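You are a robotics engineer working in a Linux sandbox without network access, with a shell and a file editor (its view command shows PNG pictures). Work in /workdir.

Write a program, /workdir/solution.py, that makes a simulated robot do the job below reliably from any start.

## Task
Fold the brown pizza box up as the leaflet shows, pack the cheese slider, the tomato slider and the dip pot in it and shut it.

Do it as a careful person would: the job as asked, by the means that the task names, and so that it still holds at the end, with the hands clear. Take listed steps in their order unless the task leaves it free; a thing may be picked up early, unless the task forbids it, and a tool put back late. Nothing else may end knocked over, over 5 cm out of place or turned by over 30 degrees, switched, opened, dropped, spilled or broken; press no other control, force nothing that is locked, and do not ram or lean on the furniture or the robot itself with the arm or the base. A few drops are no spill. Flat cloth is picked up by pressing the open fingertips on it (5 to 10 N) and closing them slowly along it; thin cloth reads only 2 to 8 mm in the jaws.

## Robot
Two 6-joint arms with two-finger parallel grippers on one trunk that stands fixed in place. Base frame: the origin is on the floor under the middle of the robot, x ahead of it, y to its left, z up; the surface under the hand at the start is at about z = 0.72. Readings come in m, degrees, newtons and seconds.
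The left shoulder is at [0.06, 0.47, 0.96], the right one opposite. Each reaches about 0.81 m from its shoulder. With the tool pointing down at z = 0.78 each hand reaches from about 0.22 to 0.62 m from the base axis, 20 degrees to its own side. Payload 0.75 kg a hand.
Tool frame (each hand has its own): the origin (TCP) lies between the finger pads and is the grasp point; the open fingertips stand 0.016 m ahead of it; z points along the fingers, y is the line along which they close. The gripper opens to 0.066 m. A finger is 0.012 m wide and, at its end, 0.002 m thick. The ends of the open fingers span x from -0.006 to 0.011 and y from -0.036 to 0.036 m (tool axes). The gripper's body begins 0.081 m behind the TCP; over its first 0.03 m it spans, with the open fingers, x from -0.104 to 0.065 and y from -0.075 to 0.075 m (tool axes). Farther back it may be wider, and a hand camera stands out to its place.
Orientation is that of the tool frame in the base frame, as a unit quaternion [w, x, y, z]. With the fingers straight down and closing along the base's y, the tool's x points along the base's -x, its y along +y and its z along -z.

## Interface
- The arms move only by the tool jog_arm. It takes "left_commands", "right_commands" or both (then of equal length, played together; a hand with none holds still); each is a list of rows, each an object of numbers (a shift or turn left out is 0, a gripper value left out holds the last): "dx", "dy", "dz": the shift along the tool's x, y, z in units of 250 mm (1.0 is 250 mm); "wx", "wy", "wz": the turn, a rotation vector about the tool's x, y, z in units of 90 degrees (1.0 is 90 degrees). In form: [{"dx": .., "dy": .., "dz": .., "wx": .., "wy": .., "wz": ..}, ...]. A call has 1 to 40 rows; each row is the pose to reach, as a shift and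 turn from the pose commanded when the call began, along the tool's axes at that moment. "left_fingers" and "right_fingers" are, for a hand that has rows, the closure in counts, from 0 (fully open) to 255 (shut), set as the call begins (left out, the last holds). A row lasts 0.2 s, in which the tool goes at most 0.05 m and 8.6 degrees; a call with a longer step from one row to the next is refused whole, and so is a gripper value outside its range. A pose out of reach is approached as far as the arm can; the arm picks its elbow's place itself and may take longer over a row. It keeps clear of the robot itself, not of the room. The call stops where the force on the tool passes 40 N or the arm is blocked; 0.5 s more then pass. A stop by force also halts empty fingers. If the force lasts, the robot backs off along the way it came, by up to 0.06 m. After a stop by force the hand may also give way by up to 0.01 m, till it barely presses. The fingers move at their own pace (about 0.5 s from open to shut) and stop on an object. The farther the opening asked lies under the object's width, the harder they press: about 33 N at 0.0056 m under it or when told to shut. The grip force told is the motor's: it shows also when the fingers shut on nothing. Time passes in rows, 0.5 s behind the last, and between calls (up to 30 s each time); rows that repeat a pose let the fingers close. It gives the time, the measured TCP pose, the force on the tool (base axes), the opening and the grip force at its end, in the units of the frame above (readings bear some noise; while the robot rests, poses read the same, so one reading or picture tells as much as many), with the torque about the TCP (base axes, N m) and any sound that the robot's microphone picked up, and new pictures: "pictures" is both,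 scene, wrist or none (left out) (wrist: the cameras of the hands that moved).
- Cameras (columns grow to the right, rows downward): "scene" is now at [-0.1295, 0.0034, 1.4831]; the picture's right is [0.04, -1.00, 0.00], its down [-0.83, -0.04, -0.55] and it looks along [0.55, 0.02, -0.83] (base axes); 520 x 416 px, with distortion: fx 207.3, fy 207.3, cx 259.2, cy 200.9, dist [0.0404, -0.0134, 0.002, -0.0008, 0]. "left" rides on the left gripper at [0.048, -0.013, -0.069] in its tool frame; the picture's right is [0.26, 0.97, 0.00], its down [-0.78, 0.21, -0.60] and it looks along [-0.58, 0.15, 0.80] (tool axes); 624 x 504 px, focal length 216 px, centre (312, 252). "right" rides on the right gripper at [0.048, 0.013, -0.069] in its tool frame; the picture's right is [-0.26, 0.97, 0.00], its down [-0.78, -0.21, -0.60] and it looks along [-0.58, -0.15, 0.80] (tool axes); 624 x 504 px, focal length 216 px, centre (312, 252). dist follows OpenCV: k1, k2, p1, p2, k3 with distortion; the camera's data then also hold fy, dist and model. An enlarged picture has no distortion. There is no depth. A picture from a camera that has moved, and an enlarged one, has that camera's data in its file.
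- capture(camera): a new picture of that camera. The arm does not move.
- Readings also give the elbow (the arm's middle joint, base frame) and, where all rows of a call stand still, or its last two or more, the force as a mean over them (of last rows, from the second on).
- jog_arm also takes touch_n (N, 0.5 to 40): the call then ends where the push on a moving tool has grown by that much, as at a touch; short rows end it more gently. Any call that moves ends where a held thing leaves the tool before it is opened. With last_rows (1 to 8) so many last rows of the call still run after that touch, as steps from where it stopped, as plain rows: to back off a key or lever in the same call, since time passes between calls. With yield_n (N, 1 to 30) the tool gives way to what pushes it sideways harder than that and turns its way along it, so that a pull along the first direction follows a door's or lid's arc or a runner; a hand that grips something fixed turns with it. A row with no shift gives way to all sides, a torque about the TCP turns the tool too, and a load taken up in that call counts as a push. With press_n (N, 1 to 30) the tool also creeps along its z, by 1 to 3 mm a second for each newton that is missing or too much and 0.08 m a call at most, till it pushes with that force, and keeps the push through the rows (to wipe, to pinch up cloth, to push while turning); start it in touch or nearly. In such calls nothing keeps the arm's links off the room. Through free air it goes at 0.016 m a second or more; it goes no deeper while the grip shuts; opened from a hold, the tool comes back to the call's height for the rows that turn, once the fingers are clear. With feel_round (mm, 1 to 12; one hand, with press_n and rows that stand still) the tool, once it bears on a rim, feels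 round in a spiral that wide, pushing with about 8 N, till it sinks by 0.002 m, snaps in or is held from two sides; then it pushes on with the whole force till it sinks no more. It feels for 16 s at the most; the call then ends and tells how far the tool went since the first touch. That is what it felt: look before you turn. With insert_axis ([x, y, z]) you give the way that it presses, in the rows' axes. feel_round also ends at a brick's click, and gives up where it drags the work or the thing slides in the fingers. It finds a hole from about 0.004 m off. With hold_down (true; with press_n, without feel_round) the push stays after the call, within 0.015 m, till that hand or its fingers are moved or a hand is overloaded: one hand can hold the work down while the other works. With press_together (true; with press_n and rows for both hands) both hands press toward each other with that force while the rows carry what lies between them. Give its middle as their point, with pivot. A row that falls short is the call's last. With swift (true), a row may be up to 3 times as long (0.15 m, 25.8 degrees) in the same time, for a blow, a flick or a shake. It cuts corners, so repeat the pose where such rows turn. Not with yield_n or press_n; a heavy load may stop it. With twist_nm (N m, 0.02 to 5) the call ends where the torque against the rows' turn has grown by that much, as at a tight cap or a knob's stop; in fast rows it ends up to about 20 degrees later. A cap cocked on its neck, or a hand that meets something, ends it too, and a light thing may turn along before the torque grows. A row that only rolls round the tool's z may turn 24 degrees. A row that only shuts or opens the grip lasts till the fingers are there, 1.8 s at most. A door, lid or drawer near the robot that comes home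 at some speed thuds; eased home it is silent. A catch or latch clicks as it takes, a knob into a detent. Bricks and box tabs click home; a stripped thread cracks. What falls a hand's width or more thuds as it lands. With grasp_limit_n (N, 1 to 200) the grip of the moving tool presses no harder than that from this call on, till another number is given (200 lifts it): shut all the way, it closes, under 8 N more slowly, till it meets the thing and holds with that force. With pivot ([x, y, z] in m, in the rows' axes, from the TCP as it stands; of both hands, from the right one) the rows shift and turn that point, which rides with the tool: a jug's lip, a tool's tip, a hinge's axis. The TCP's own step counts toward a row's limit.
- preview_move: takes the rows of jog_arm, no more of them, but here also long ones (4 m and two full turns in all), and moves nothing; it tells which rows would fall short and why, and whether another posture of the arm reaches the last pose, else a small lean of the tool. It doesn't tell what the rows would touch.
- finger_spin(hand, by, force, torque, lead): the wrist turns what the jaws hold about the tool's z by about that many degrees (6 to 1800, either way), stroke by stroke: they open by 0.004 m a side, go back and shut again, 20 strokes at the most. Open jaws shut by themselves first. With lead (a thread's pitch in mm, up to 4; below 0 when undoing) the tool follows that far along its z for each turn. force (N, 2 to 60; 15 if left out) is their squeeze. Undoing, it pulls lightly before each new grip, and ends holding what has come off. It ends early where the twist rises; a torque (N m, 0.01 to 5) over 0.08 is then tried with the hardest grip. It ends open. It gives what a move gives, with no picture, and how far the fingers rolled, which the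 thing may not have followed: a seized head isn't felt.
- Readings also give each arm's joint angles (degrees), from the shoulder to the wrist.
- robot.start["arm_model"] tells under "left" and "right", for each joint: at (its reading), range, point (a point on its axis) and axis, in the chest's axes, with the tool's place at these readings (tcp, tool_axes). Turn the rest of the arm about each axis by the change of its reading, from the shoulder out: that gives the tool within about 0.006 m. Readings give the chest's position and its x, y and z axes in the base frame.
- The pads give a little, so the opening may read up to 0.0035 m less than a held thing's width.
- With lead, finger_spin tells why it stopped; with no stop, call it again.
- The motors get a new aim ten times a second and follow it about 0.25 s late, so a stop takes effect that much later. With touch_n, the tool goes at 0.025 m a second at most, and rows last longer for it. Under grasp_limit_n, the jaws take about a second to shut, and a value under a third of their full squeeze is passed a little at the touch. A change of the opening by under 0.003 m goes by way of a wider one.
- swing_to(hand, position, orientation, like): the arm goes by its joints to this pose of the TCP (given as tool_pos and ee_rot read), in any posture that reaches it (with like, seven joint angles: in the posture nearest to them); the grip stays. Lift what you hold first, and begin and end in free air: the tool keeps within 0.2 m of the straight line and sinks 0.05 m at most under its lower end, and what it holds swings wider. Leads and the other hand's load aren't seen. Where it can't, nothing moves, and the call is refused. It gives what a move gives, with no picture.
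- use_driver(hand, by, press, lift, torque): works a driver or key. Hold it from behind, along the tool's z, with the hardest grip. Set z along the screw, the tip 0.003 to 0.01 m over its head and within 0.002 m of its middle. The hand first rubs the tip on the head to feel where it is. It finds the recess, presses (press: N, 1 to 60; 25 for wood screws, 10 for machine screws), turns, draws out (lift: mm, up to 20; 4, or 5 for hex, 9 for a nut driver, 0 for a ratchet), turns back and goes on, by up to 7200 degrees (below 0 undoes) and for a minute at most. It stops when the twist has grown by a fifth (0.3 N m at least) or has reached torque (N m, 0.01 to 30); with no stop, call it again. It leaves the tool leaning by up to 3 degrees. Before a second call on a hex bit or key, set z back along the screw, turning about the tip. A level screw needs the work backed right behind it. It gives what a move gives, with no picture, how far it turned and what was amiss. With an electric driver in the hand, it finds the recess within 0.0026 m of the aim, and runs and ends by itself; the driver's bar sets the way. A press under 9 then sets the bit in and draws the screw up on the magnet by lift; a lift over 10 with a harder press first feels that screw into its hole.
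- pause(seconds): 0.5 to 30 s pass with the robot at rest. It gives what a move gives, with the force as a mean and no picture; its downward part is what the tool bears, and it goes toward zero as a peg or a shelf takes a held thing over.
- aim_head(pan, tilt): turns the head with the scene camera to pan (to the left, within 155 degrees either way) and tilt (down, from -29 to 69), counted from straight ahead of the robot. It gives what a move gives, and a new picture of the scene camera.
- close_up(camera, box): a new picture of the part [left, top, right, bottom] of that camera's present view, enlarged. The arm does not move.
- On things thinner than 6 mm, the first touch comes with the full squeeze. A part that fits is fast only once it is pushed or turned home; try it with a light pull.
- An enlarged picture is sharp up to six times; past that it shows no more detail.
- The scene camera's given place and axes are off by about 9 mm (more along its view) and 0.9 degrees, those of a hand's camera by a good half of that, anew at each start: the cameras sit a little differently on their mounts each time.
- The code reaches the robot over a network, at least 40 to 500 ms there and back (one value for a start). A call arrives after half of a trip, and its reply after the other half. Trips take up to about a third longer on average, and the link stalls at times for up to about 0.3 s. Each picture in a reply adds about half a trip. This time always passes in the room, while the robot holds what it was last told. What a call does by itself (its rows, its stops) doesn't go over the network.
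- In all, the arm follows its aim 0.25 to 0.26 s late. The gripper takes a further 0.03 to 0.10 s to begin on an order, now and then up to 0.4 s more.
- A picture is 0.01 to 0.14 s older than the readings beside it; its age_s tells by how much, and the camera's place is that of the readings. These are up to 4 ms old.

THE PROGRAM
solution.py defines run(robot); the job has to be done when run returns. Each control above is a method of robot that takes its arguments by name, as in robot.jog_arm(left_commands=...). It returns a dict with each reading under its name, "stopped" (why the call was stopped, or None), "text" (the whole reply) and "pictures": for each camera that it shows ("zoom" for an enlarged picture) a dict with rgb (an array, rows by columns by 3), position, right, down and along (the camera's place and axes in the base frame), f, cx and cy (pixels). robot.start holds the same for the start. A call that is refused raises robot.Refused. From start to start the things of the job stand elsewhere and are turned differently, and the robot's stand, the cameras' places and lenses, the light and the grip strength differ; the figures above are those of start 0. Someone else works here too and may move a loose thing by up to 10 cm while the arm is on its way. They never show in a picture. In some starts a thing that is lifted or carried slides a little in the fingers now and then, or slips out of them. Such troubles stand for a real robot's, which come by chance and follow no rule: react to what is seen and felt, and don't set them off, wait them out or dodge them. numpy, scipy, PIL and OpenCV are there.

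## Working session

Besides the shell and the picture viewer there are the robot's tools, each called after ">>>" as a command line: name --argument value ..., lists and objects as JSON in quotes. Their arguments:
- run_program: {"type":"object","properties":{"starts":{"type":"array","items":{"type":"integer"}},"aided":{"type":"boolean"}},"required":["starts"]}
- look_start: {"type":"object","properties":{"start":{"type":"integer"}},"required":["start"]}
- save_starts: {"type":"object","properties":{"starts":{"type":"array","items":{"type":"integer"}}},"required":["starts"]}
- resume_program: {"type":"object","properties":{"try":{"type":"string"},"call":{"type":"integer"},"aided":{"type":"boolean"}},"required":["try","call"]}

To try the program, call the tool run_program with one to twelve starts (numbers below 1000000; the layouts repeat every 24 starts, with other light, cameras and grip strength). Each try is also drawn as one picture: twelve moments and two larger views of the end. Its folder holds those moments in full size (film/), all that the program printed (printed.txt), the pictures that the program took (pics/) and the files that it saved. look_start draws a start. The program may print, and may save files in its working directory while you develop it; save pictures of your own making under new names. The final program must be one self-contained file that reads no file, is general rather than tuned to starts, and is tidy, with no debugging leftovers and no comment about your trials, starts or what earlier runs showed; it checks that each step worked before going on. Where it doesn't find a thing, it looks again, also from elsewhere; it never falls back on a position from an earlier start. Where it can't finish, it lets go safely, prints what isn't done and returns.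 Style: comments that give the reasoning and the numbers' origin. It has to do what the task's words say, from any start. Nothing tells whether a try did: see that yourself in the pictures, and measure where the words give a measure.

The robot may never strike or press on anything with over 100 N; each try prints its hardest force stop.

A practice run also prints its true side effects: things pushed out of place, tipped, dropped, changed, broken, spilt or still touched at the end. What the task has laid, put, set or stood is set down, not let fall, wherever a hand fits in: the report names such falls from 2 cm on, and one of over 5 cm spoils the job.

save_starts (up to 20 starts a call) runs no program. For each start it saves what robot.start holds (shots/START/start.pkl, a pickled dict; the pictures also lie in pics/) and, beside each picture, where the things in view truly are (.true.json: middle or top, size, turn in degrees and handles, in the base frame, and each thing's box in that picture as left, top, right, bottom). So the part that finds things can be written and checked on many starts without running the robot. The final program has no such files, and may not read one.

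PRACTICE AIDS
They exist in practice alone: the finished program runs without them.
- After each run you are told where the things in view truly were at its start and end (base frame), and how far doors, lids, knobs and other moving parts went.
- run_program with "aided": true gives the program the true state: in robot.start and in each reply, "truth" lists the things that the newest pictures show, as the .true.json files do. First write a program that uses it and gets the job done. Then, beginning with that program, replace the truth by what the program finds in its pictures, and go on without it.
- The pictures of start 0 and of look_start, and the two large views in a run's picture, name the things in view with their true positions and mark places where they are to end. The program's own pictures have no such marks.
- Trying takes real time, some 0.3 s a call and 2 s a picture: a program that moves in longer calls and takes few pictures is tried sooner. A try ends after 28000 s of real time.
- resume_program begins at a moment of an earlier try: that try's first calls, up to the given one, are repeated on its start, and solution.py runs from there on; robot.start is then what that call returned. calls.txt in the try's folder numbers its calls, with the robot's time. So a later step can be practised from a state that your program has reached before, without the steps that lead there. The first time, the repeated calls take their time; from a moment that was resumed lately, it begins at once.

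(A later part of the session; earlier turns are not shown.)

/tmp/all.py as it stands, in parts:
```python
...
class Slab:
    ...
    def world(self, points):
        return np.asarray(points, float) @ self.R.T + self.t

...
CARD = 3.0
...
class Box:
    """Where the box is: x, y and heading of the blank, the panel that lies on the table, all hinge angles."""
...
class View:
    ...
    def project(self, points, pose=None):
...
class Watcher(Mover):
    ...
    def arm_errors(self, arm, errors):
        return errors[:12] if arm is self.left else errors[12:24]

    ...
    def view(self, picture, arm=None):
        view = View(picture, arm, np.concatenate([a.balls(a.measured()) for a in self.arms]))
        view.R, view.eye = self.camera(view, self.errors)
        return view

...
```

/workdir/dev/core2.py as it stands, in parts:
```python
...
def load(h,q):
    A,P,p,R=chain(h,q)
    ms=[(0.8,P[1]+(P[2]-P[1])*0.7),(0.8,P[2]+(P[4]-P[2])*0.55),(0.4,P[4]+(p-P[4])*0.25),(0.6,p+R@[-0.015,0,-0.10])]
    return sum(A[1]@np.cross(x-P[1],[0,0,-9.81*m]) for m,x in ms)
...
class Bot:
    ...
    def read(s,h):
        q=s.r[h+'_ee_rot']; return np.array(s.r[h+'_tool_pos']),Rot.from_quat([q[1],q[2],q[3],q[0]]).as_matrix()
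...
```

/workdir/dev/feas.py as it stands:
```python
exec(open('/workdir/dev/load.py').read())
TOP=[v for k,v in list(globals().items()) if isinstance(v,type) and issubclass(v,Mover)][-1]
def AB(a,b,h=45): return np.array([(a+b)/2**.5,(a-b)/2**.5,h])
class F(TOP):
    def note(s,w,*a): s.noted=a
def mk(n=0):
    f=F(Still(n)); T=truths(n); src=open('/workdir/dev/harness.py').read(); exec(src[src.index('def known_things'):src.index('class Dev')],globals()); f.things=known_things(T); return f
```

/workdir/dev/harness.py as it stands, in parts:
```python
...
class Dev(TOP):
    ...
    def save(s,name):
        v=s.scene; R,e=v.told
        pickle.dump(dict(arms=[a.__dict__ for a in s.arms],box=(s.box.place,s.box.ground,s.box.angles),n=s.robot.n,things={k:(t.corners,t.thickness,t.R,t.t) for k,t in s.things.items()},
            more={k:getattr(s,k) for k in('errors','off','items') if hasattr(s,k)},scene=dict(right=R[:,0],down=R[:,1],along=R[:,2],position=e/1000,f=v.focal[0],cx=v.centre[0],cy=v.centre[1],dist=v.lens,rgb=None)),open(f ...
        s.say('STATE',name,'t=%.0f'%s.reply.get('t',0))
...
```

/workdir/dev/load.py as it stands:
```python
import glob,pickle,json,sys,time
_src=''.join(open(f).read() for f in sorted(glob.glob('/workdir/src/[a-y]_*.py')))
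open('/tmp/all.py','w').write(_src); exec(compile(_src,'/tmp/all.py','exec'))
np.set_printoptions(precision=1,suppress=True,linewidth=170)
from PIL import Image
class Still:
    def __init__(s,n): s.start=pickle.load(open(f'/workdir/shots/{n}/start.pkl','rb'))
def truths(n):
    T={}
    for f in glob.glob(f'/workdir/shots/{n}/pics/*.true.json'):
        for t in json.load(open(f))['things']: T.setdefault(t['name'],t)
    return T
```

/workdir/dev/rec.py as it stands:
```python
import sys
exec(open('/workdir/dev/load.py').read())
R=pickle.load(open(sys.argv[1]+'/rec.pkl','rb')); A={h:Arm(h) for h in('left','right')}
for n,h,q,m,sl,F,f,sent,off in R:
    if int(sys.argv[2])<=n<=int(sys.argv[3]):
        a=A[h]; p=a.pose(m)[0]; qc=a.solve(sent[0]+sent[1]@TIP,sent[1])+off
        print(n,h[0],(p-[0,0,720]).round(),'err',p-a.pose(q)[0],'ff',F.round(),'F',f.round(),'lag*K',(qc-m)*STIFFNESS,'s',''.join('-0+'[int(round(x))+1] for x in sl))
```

```bash
cd /workdir; ls runs/029_start1/pics | grep png | tail -22 | tr '\n' ' '; python3 dev/rec.py runs/029_start1 138 141; cat dev/mont.py
```

```text
136_right.png 137_zoom.png 146_scene.png 147_scene.png 152_scene.png 153_scene.png 154_scene.png 155_scene.png 158_left.png 159_right.png 161_zoom.png 165_scene.png 166_scene.png 171_scene.png 172_scene.png 173_scene.png 174_scene.png 177_left.png 178_right.png 179_zoom.png 184_scene.png 185_scene.png 138 l [293. -59.  21.] err [-2.6  6.8 -7.7] ff [ 3. -3. -1.] F [-6. 10. -2.] lag*K [ 0.6 -3.7 -6.4  0.3 -0.7 -0.2] s 00-++-
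138 r [ 396. -199.    5.] err [-1.  -0.7  0.1] ff [ -2.   2. -24.] F [ 0.  0. 20.] lag*K [ 0.1 10.2  5.1 -0.1 -0.2 -0.1] s -+000-
139 l [311. -86.  47.] err [-3.4 -1.3  1. ] ff [ 2. -2.  1.] F [-7. 10.  2.] lag*K [ 1.5  0.9 -3.4  0.7 -0.5 -0.1] s ++-++-
139 r [ 397. -203.    5.] err [ 0.3 -4.   0. ] ff [ -1.   1. -24.] F [ 1. -3. 24.] lag*K [ 1.1 10.2  4.9  0.2 -0.6 -0.1] s 000-0-
140 l [ 326. -102.   48.] err [-6.9  2.2 -0.4] ff [ 3. -3. -1.] F [-13.  18.   7.] lag*K [ 1.8  3.4 -6.5  0.9 -1.  -0.1] s ++-++-
140 r [ 397. -203.    5.] err [ 0.3 -4.3 -0.2] ff [ -1.   1. -24.] F [ 3. -6. 24.] lag*K [ 1.8 10.4  4.9  0.5 -0.3 -0.2] s ++00+-
141 l [ 326. -104.   31.] err [0. 0. 0.] ff [0. 0. 0.] F [ 3. -5. -1.] lag*K [-0.   0.4 -0.6  0.   0.1 -0. ] s ++-++-
141 r [ 397. -205.    5.] err [0. 0. 0.] ff [0. 0. 0.] F [-2. -1.  7.] lag*K [-0.   0.   0.1  0.1 -0.  -0. ] s 0+000-
import sys,numpy as np
from PIL import Image,ImageDraw
def mont(files,out,cols=3,w=None):
    ims=[Image.open(f).convert('RGB') for f in files]
    W=w or max(i.width for i in ims); ims=[i.resize((W,int(i.height*W/i.width)),Image.LANCZOS) for i in ims]; H=max(i.height for i in ims)
    rows=(len(ims)+cols-1)//cols
    M=Image.new('RGB',(W*cols,H*rows))
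    for k,(i,f) in enumerate(zip(ims,files)):
        ImageDraw.Draw(i).text((3,3),f.split('/')[-1],fill=(255,0,255))
        M.paste(i,(k%cols*W,k//cols*H))
    M.save(out)
if __name__=='__main__':
    mont(sys.argv[4:],sys.argv[1],int(sys.argv[2]),int(sys.argv[3]) or None)
```

```bash
cd /workdir/runs/029_start1/pics; python3 ../../../dev/mont.py /tmp/m.png 2 700 173_scene.png 179_zoom.png 177_left.png 178_right.png
```

```text
(no output)
```

View /tmp/m.png

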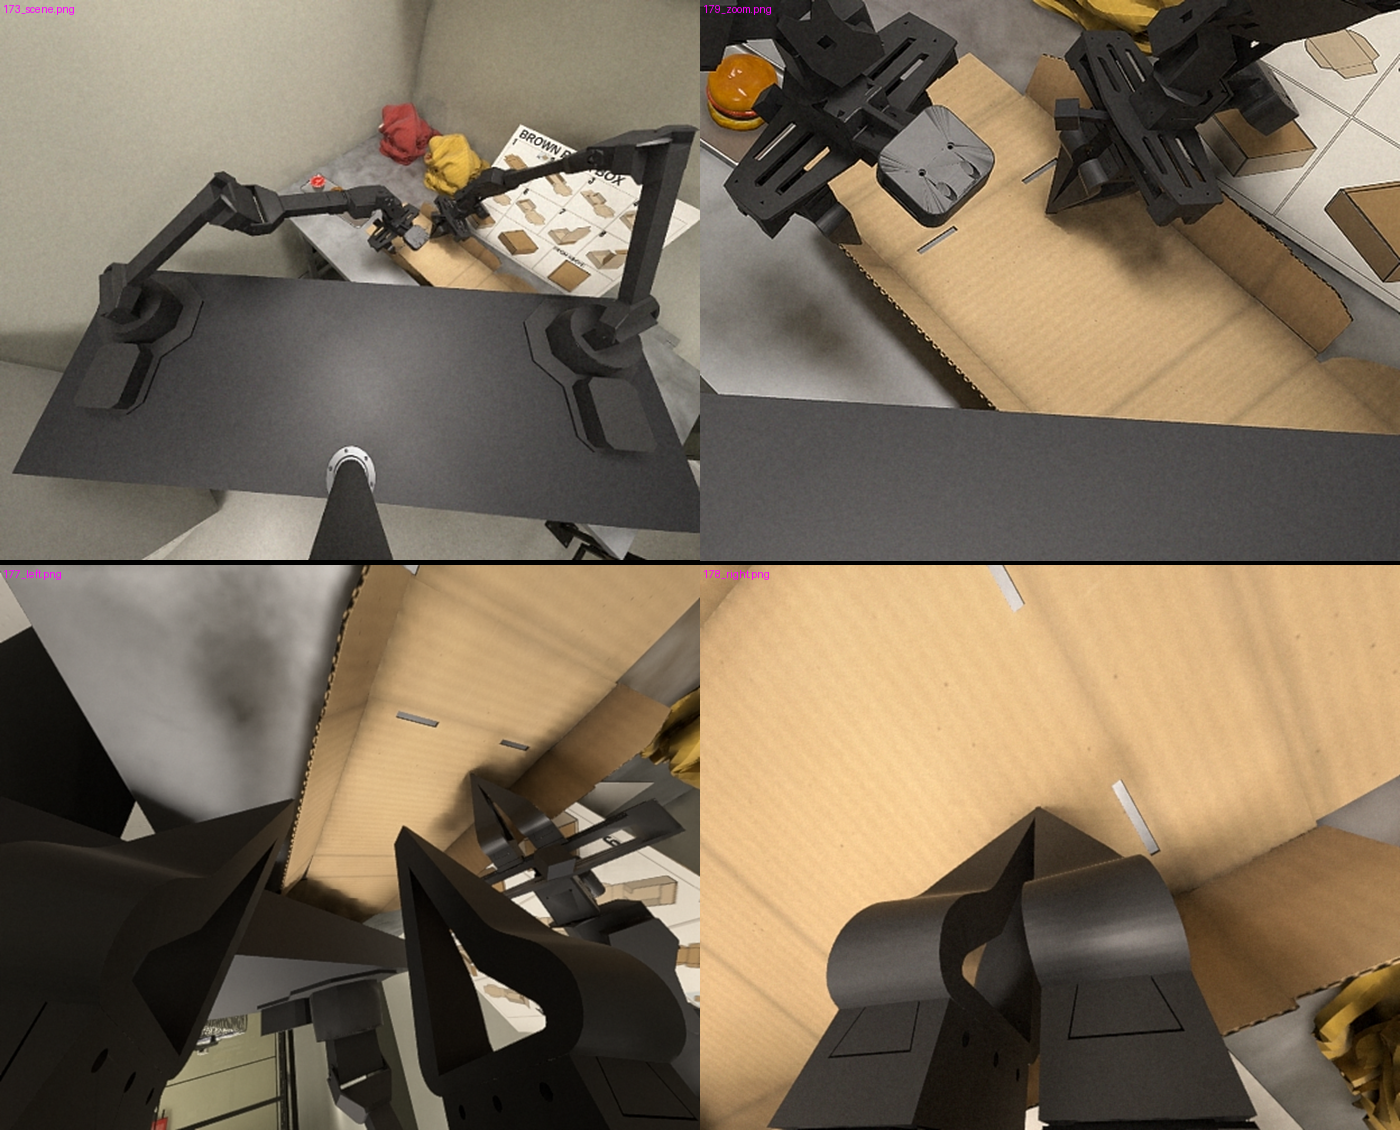

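```bash
cd /workdir; cat runs/029_start1/pics/177_left.json | head -c 600; echo; cat > dev/shot.py <<'E'
exec(open('/workdir/dev/feas.py').read())
def shots(run,state=None):
    """list of (name, View, record) of a run, pictures matched to the harness' records in order"""
    run=glob.glob(f'/workdir/runs/{run}*')[0]; S=pickle.load(open(run+'/shots.pkl','rb')); files=sorted(glob.glob(run+'/pics/*.png'),key=lambda f:int(f.split('/')[-1].split('_')[0]))
    meta=[(f,json.load(open(f[:-4]+'.json'))) for f in files if os.path.exists(f[:-4]+'.json')]; w=F(Still(1)); out=[]; k=0
    st=sorted(glob.glob(run+'/state_*.pkl')) or [state]
    if st[0]:
        for a,d in zip(w.arms,pickle.load(open(st[0],'rb'))['arms']): a.mount=d['mount']
    for r in S:
        j=next((j for j in range(k,len(meta)) if np.allclose(meta[j][1]['position'],r['pic']['position'],atol=3e-4) and abs(meta[j][1]['f']-r['pic']['f'])<0.6 and np.allclose(meta[j][1]['along'],r['pic']['along'],atol=2e-3) and abs(meta[j][1]['cx']-r['pic']['cx'])<1),None)
        if j is None: continue
        k=j+1; w.errors=r['errors']
        for a,q,g in zip(w.arms,r['read'],r['gaps']): a.read,a.gap,a.offsets=q,g,w.arm_errors(a,w.errors)[:6]
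        out.append((meta[j][0].split('/')[-1][:-4],w.view(dict(r['pic'],rgb=np.array(Image.open(meta[j][0]).convert('RGB'))),{'left':w.left,'right':w.right}.get(r['arm'])),r))
    return w,out
def draw(view,lines,out=None,s=2,col=(0,255,0),im=None):
    if im is None: im=cv2.resize(view.rgb.astype(np.uint8),None,fx=s,fy=s,interpolation=cv2.INTER_CUBIC)
    for L in lines:
        P=np.concatenate([np.linspace(a,b,20) for a,b in zip(L,L[1:])]); P=P[(P-view.eye)@view.R[:,2]>10]
        if len(P): cv2.polylines(im,[np.clip((view.project(P)*s-.5)*8,-1e6,1e6).astype(np.int32)],False,col,1,cv2.LINE_AA,3)
    if out: Image.fromarray(im).save(out)
    return im
def wire(box): return [sl.world(np.c_[np.r_[sl.corners,sl.corners[:1]],np.full(len(sl.corners)+1,CARD)]) for sl in box.slabs.values()]
import os
E
cat > /tmp/a.py <<'E'
exec(open('/workdir/dev/shot.py').read())
w,S=shots('029'); print([n for n,_,_ in S])
n,v,r=[s for s in S if s[0]=='177_left'][0]; v.rgb=255*(v.rgb/255)**0.55
im=draw(v,wire(Box([342.3,-215.5,40.8],angles={'side+':47,'side-':82})))
for z,c in((833,(255,0,0)),(798,(0,0,255)),(775,(255,255,0))): draw(v,[np.array([[170,-600,z],[170,600,z]])],'/tmp/m.png',col=c,im=im)
print(v.eye)
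E
python3 /tmp/a.py
```

```text
{"position": [0.3397, -0.0037, 0.8943], "right": [0.8732, -0.4436, 0.2018], "down": [-0.3912, -0.3912, 0.833], "along": [-0.2906, -0.8063, -0.5151], "f": 216.3, "cx": 312.0, "cy": 252.0, "age_s": 0.022}
['084_left', '085_right', '086_zoom', '099_left', '100_right', '101_zoom', '123_left', '124_right', '125_zoom', '135_left', '136_right', '137_zoom', '158_left', '159_right', '161_zoom', '177_left', '178_right', '179_zoom']
[344.2   3.7 888.9]
```

View /tmp/m.png

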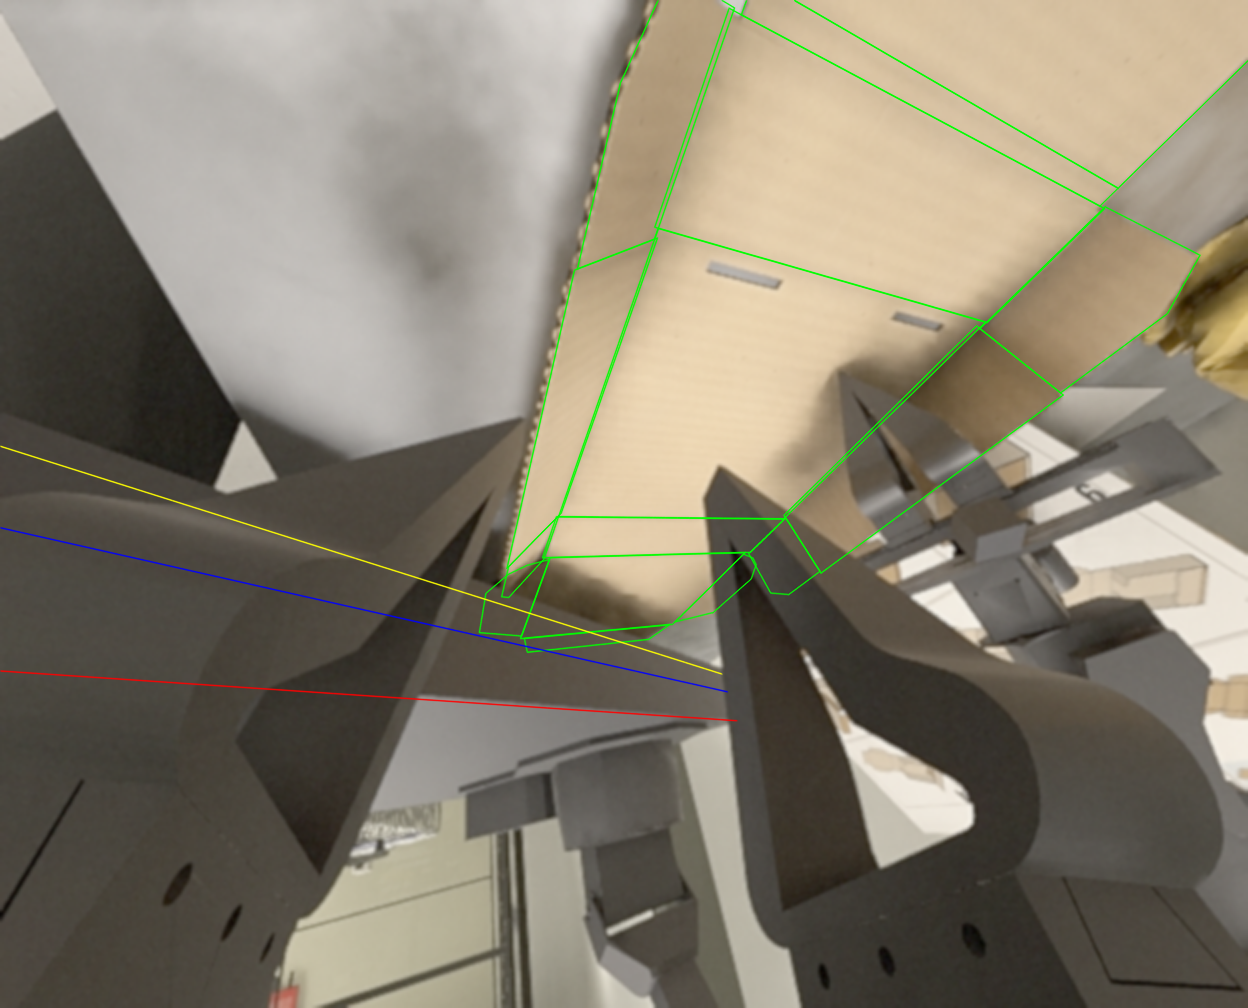

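```bash
cd /workdir; ls; wc -l src/* dev/*; cat src/a_head.py src/b_box.py
```

```text
dev
pics
runs
shots
solution.py
src
start0
v
   106 src/a_head.py
    94 src/b_box.py
   138 src/c_arm.py
   237 src/d_motion.py
   286 src/e_vision.py
   281 src/f_fold.py
     9 dev/build.py
    19 dev/cal1.py
    38 dev/cal2.py
    32 dev/cal3.py
   225 dev/core1.py
   246 dev/core2.py
    26 dev/crash.py
    40 dev/dry.py
    13 dev/e1.py
    31 dev/e2.py
    21 dev/e3.py
    20 dev/e4.py
    17 dev/e5.py
    33 dev/e6.py
    21 dev/e7.py
    22 dev/e8.py
     7 dev/feas.py
    58 dev/fing.py
    40 dev/fit0.py
    14 dev/fr.py
    18 dev/geo1.py
    21 dev/geo2.py
    22 dev/geo3.py
   103 dev/harness.py
    40 dev/kin.py
    21 dev/lay.py
    33 dev/layouts.pkl
    55 dev/lib0.py
    12 dev/load.py
    12 dev/mk.py
    13 dev/mont.py
     7 dev/rec.py
    24 dev/shot.py
    16 dev/stiff.py
    15 dev/t1.py
    28 dev/t2.py
    17 dev/vis0.py
  2531 total
"""Fold the pizza box, pack it and shut it.

Lengths are in mm, forces in N; hinge angles and leans are in degrees, joint angles in radians.
"""
import heapq
from collections import namedtuple

import cv2
import numpy as np
from scipy.ndimage import map_coordinates
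from scipy.spatial.transform import Rotation

TABLE = 720.0
UP = np.array([0.0, 0.0, 1.0])
NO_FORCE = np.zeros(3)


class GiveUp(Exception):
    """A step cannot be finished."""


# ---------------------------------------------------------------- geometry

def norm(v):
    return np.linalg.norm(v, axis=-1)


def unit(v):
    v = np.asarray(v, float)
    return v / norm(v)[..., None]


def cos(degrees):
    return np.cos(np.radians(degrees))


def sin(degrees):
    return np.sin(np.radians(degrees))


def rot(axis, angle):
    """Rotations about the x, y or z axis (0, 1, 2) by any array of angles."""
    R = np.zeros(np.shape(angle) + (3, 3))
    i, j = (axis + 1) % 3, (axis + 2) % 3
    R[..., axis, axis] = 1
    R[..., i, i] = R[..., j, j] = np.cos(angle)
    R[..., j, i] = np.sin(angle)
    R[..., i, j] = -np.sin(angle)
    return R


def turn(vector):
    return cv2.Rodrigues(np.asarray(vector, float))[0]


def turn_vector(R):
    return Rotation.from_matrix(R).as_rotvec()


def frame(z, y):
    """Axes with this z, and with y as near to the given one as it can be."""
    z = unit(z)
    y = unit(y - z * np.sum(y * z, axis=-1, keepdims=True))
    return np.stack([np.cross(y, z), y, z], axis=-1)


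def polygon_sides(corners):
    """Outward normals and offsets of a convex polygon's sides."""
    run = np.roll(corners, -1, axis=0) - corners
    normals = unit(np.c_[run[:, 1], -run[:, 0]])
    normals *= np.sign(np.sum(normals * (corners - corners.mean(0)), axis=1))[:, None]
    return normals, np.sum(normals * corners, axis=1)


class Slab:
    """A convex polygon with a thickness, lying on the x-y plane of the axes R at t."""

    def __init__(self, corners, thickness, R=np.eye(3), t=np.zeros(3), sides=None):
        self.corners, self.thickness, self.R, self.t = np.asarray(corners, float), thickness, R, t
        self.normals, self.offsets = sides or polygon_sides(self.corners)

    def world(self, points):
        return np.asarray(points, float) @ self.R.T + self.t

    def distance(self, points):
        p = (points - self.t) @ self.R
        aside = (p[..., :2] @ self.normals.T - self.offsets).max(-1)
        above = abs(p[..., 2] - self.thickness / 2) - self.thickness / 2
        outside = np.hypot(np.maximum(aside, 0), np.maximum(above, 0))
        return outside + np.minimum(np.maximum(aside, above), 0)

    def range_along(self, eye, rays):
        """How far each ray from the eye goes before it enters the slab; inf for a miss."""
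        normals = np.r_[np.c_[self.normals, 0 * self.offsets], [UP, -UP]]
        room = np.r_[self.offsets, self.thickness, 0] - normals @ ((eye - self.t) @ self.R)
        rate = rays @ self.R @ normals.T
        crossing = room / np.where(abs(rate) < 1e-9, 1e-9, rate)
        enters = np.where(rate <= -1e-9, crossing, 0).max(-1)
        leaves = np.where(rate > -1e-9, crossing, np.inf).min(-1)
        return np.where(enters < leaves, enters, np.inf)


def rectangle(x0, x1, y0, y1):
    return [(x0, y0), (x1, y0), (x1, y1), (x0, y1)]


# ---------------------------------------------------------------- the box
# The flat blank, measured in pictures of it: u runs from the middle of the base to the front wall,
# v to the left of that. A '+' or '-' in a panel's name is the sign of its v.

CARD = 3.0
Panel = namedtuple('Panel', 'parent hinge outward reach corners')


def mirrored(half):
    return half + [(u, -v) for u, v in reversed(half)]


def make_panels():
    panels = {
        'base': Panel(None, None, None, 0, rectangle(-91.7, 91.5, -96.5, 96.5)),
        'front wall': Panel('base', (91.5, 0), (1, 0), 55.0, rectangle(91.5, 146.5, -98, 98)),
        'wall top': Panel('front wall', (146.5, 0), (1, 0), 6.8, rectangle(146.5, 153.3, -94, 94)),
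        'inner wall': Panel('wall top', (153.3, 0), (1, 0), 51.5, rectangle(153.3, 204.8, -94, 94)),
        'back wall': Panel('base', (-91.7, 0), (-1, 0), 55.2, rectangle(-146.9, -91.7, -98, 98)),
        'lid': Panel('back wall', (-146.9, 0), (-1, 0), 172.9, rectangle(-319.8, -146.9, -92, 92)),
        'flap': Panel('lid', (-319.8, 0), (-1, 0), 47.2, mirrored([(-319.8, 88), (-367, 78)])),
    }
    for s, tag in ((1, '+'), (-1, '-')):
        panels['side' + tag] = Panel('base', (0, s * 96.5), (0, s), 55.2,
                                     rectangle(-88.2, 88.2, s * 96.5, s * 151.7))
        for e, end in ((1, 'front'), (-1, 'back')):
            ear = [(88.2, 99), (147, 99), (147, 140), (129, 150.2), (88.2, 150.2)]
            panels[f'{end} ear{tag}'] = Panel('side' + tag, (e * 88.2, s * 124.6), (e, 0), 58.8,
                                              [(e * u, s * v) for u, v in ear])
        wing = [(-150, 92), (-158, 108), (-172, 121), (-204, 135.6), (-292, 135.6), (-312, 92)]
        panels['wing' + tag] = Panel('lid', (-248, s * 92), (0, s), 43.6, [(u, s * v) for u, v in wing])
    return panels


PANELS = make_panels()
SIDES = {name: polygon_sides(np.array(p.corners, float)) for name, p in PANELS.items()}


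class Crease(namedtuple('Crease', 'middle out up along')):
    """A crease in the room: its panel starts out along 'out' and folds toward 'up'."""

    def radial(self, angle):
        return self.out * cos(angle) + self.up * sin(angle)

    def normal(self, angle):
        return self.radial(angle + 90)

    def point(self, angle, radius, along=0.0):
        """A point on the panel's outer face."""
        return self.middle + self.radial(angle) * radius - self.normal(angle) * CARD / 2 + self.along * along


class Box:
    """Where the box is: x, y and heading of the blank, the panel that lies on the table, all hinge angles."""

    def __init__(self, place, ground='base', angles=None):
        self.place = np.array(place, float)
        self.ground = ground
        self.angles = dict.fromkeys(PANELS, 0.0) | (angles or {})
        flat = {'base': (np.eye(3), np.zeros(3))}
        for name, panel in PANELS.items():
            if panel.parent:
                hinge = np.r_[panel.hinge, CARD / 2]
                fold = turn(np.array([panel.outward[1], -panel.outward[0], 0]) * np.radians(self.angles[name]))
                R, t = flat[panel.parent]
                flat[name] = R @ fold, t + R @ (hinge - fold @ hinge)
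        R0 = rot(2, np.radians(self.place[2])) @ flat[ground][0].T
        t0 = np.r_[self.place[:2], TABLE] - R0 @ flat[ground][1]
        self.slabs = {name: Slab(PANELS[name].corners, CARD, R0 @ R, t0 + R0 @ t, SIDES[name])
                      for name, (R, t) in flat.items()}

    def folded(self, angles):
        return Box(self.place, self.ground, self.angles | angles)

    def moved(self, place):
        return Box(place, self.ground, self.angles)

    def at(self, u, v, height=CARD, panel=None):
        return self.slabs[panel or self.ground].world([u, v, height])

    def axes(self, panel=None):
        """The u, v and inward directions of a panel."""
        return self.slabs[panel or self.ground].R.T

    def crease(self, name):
        panel = PANELS[name]
        parent = self.slabs[panel.parent]
        out, up = parent.R[:, :2] @ panel.outward, parent.R[:, 2]
        return Crease(parent.world(np.r_[panel.hinge, CARD / 2]), out, up, np.cross(up, out))

    def solids(self, *but):
        return [slab for name, slab in self.slabs.items() if name not in but]
```

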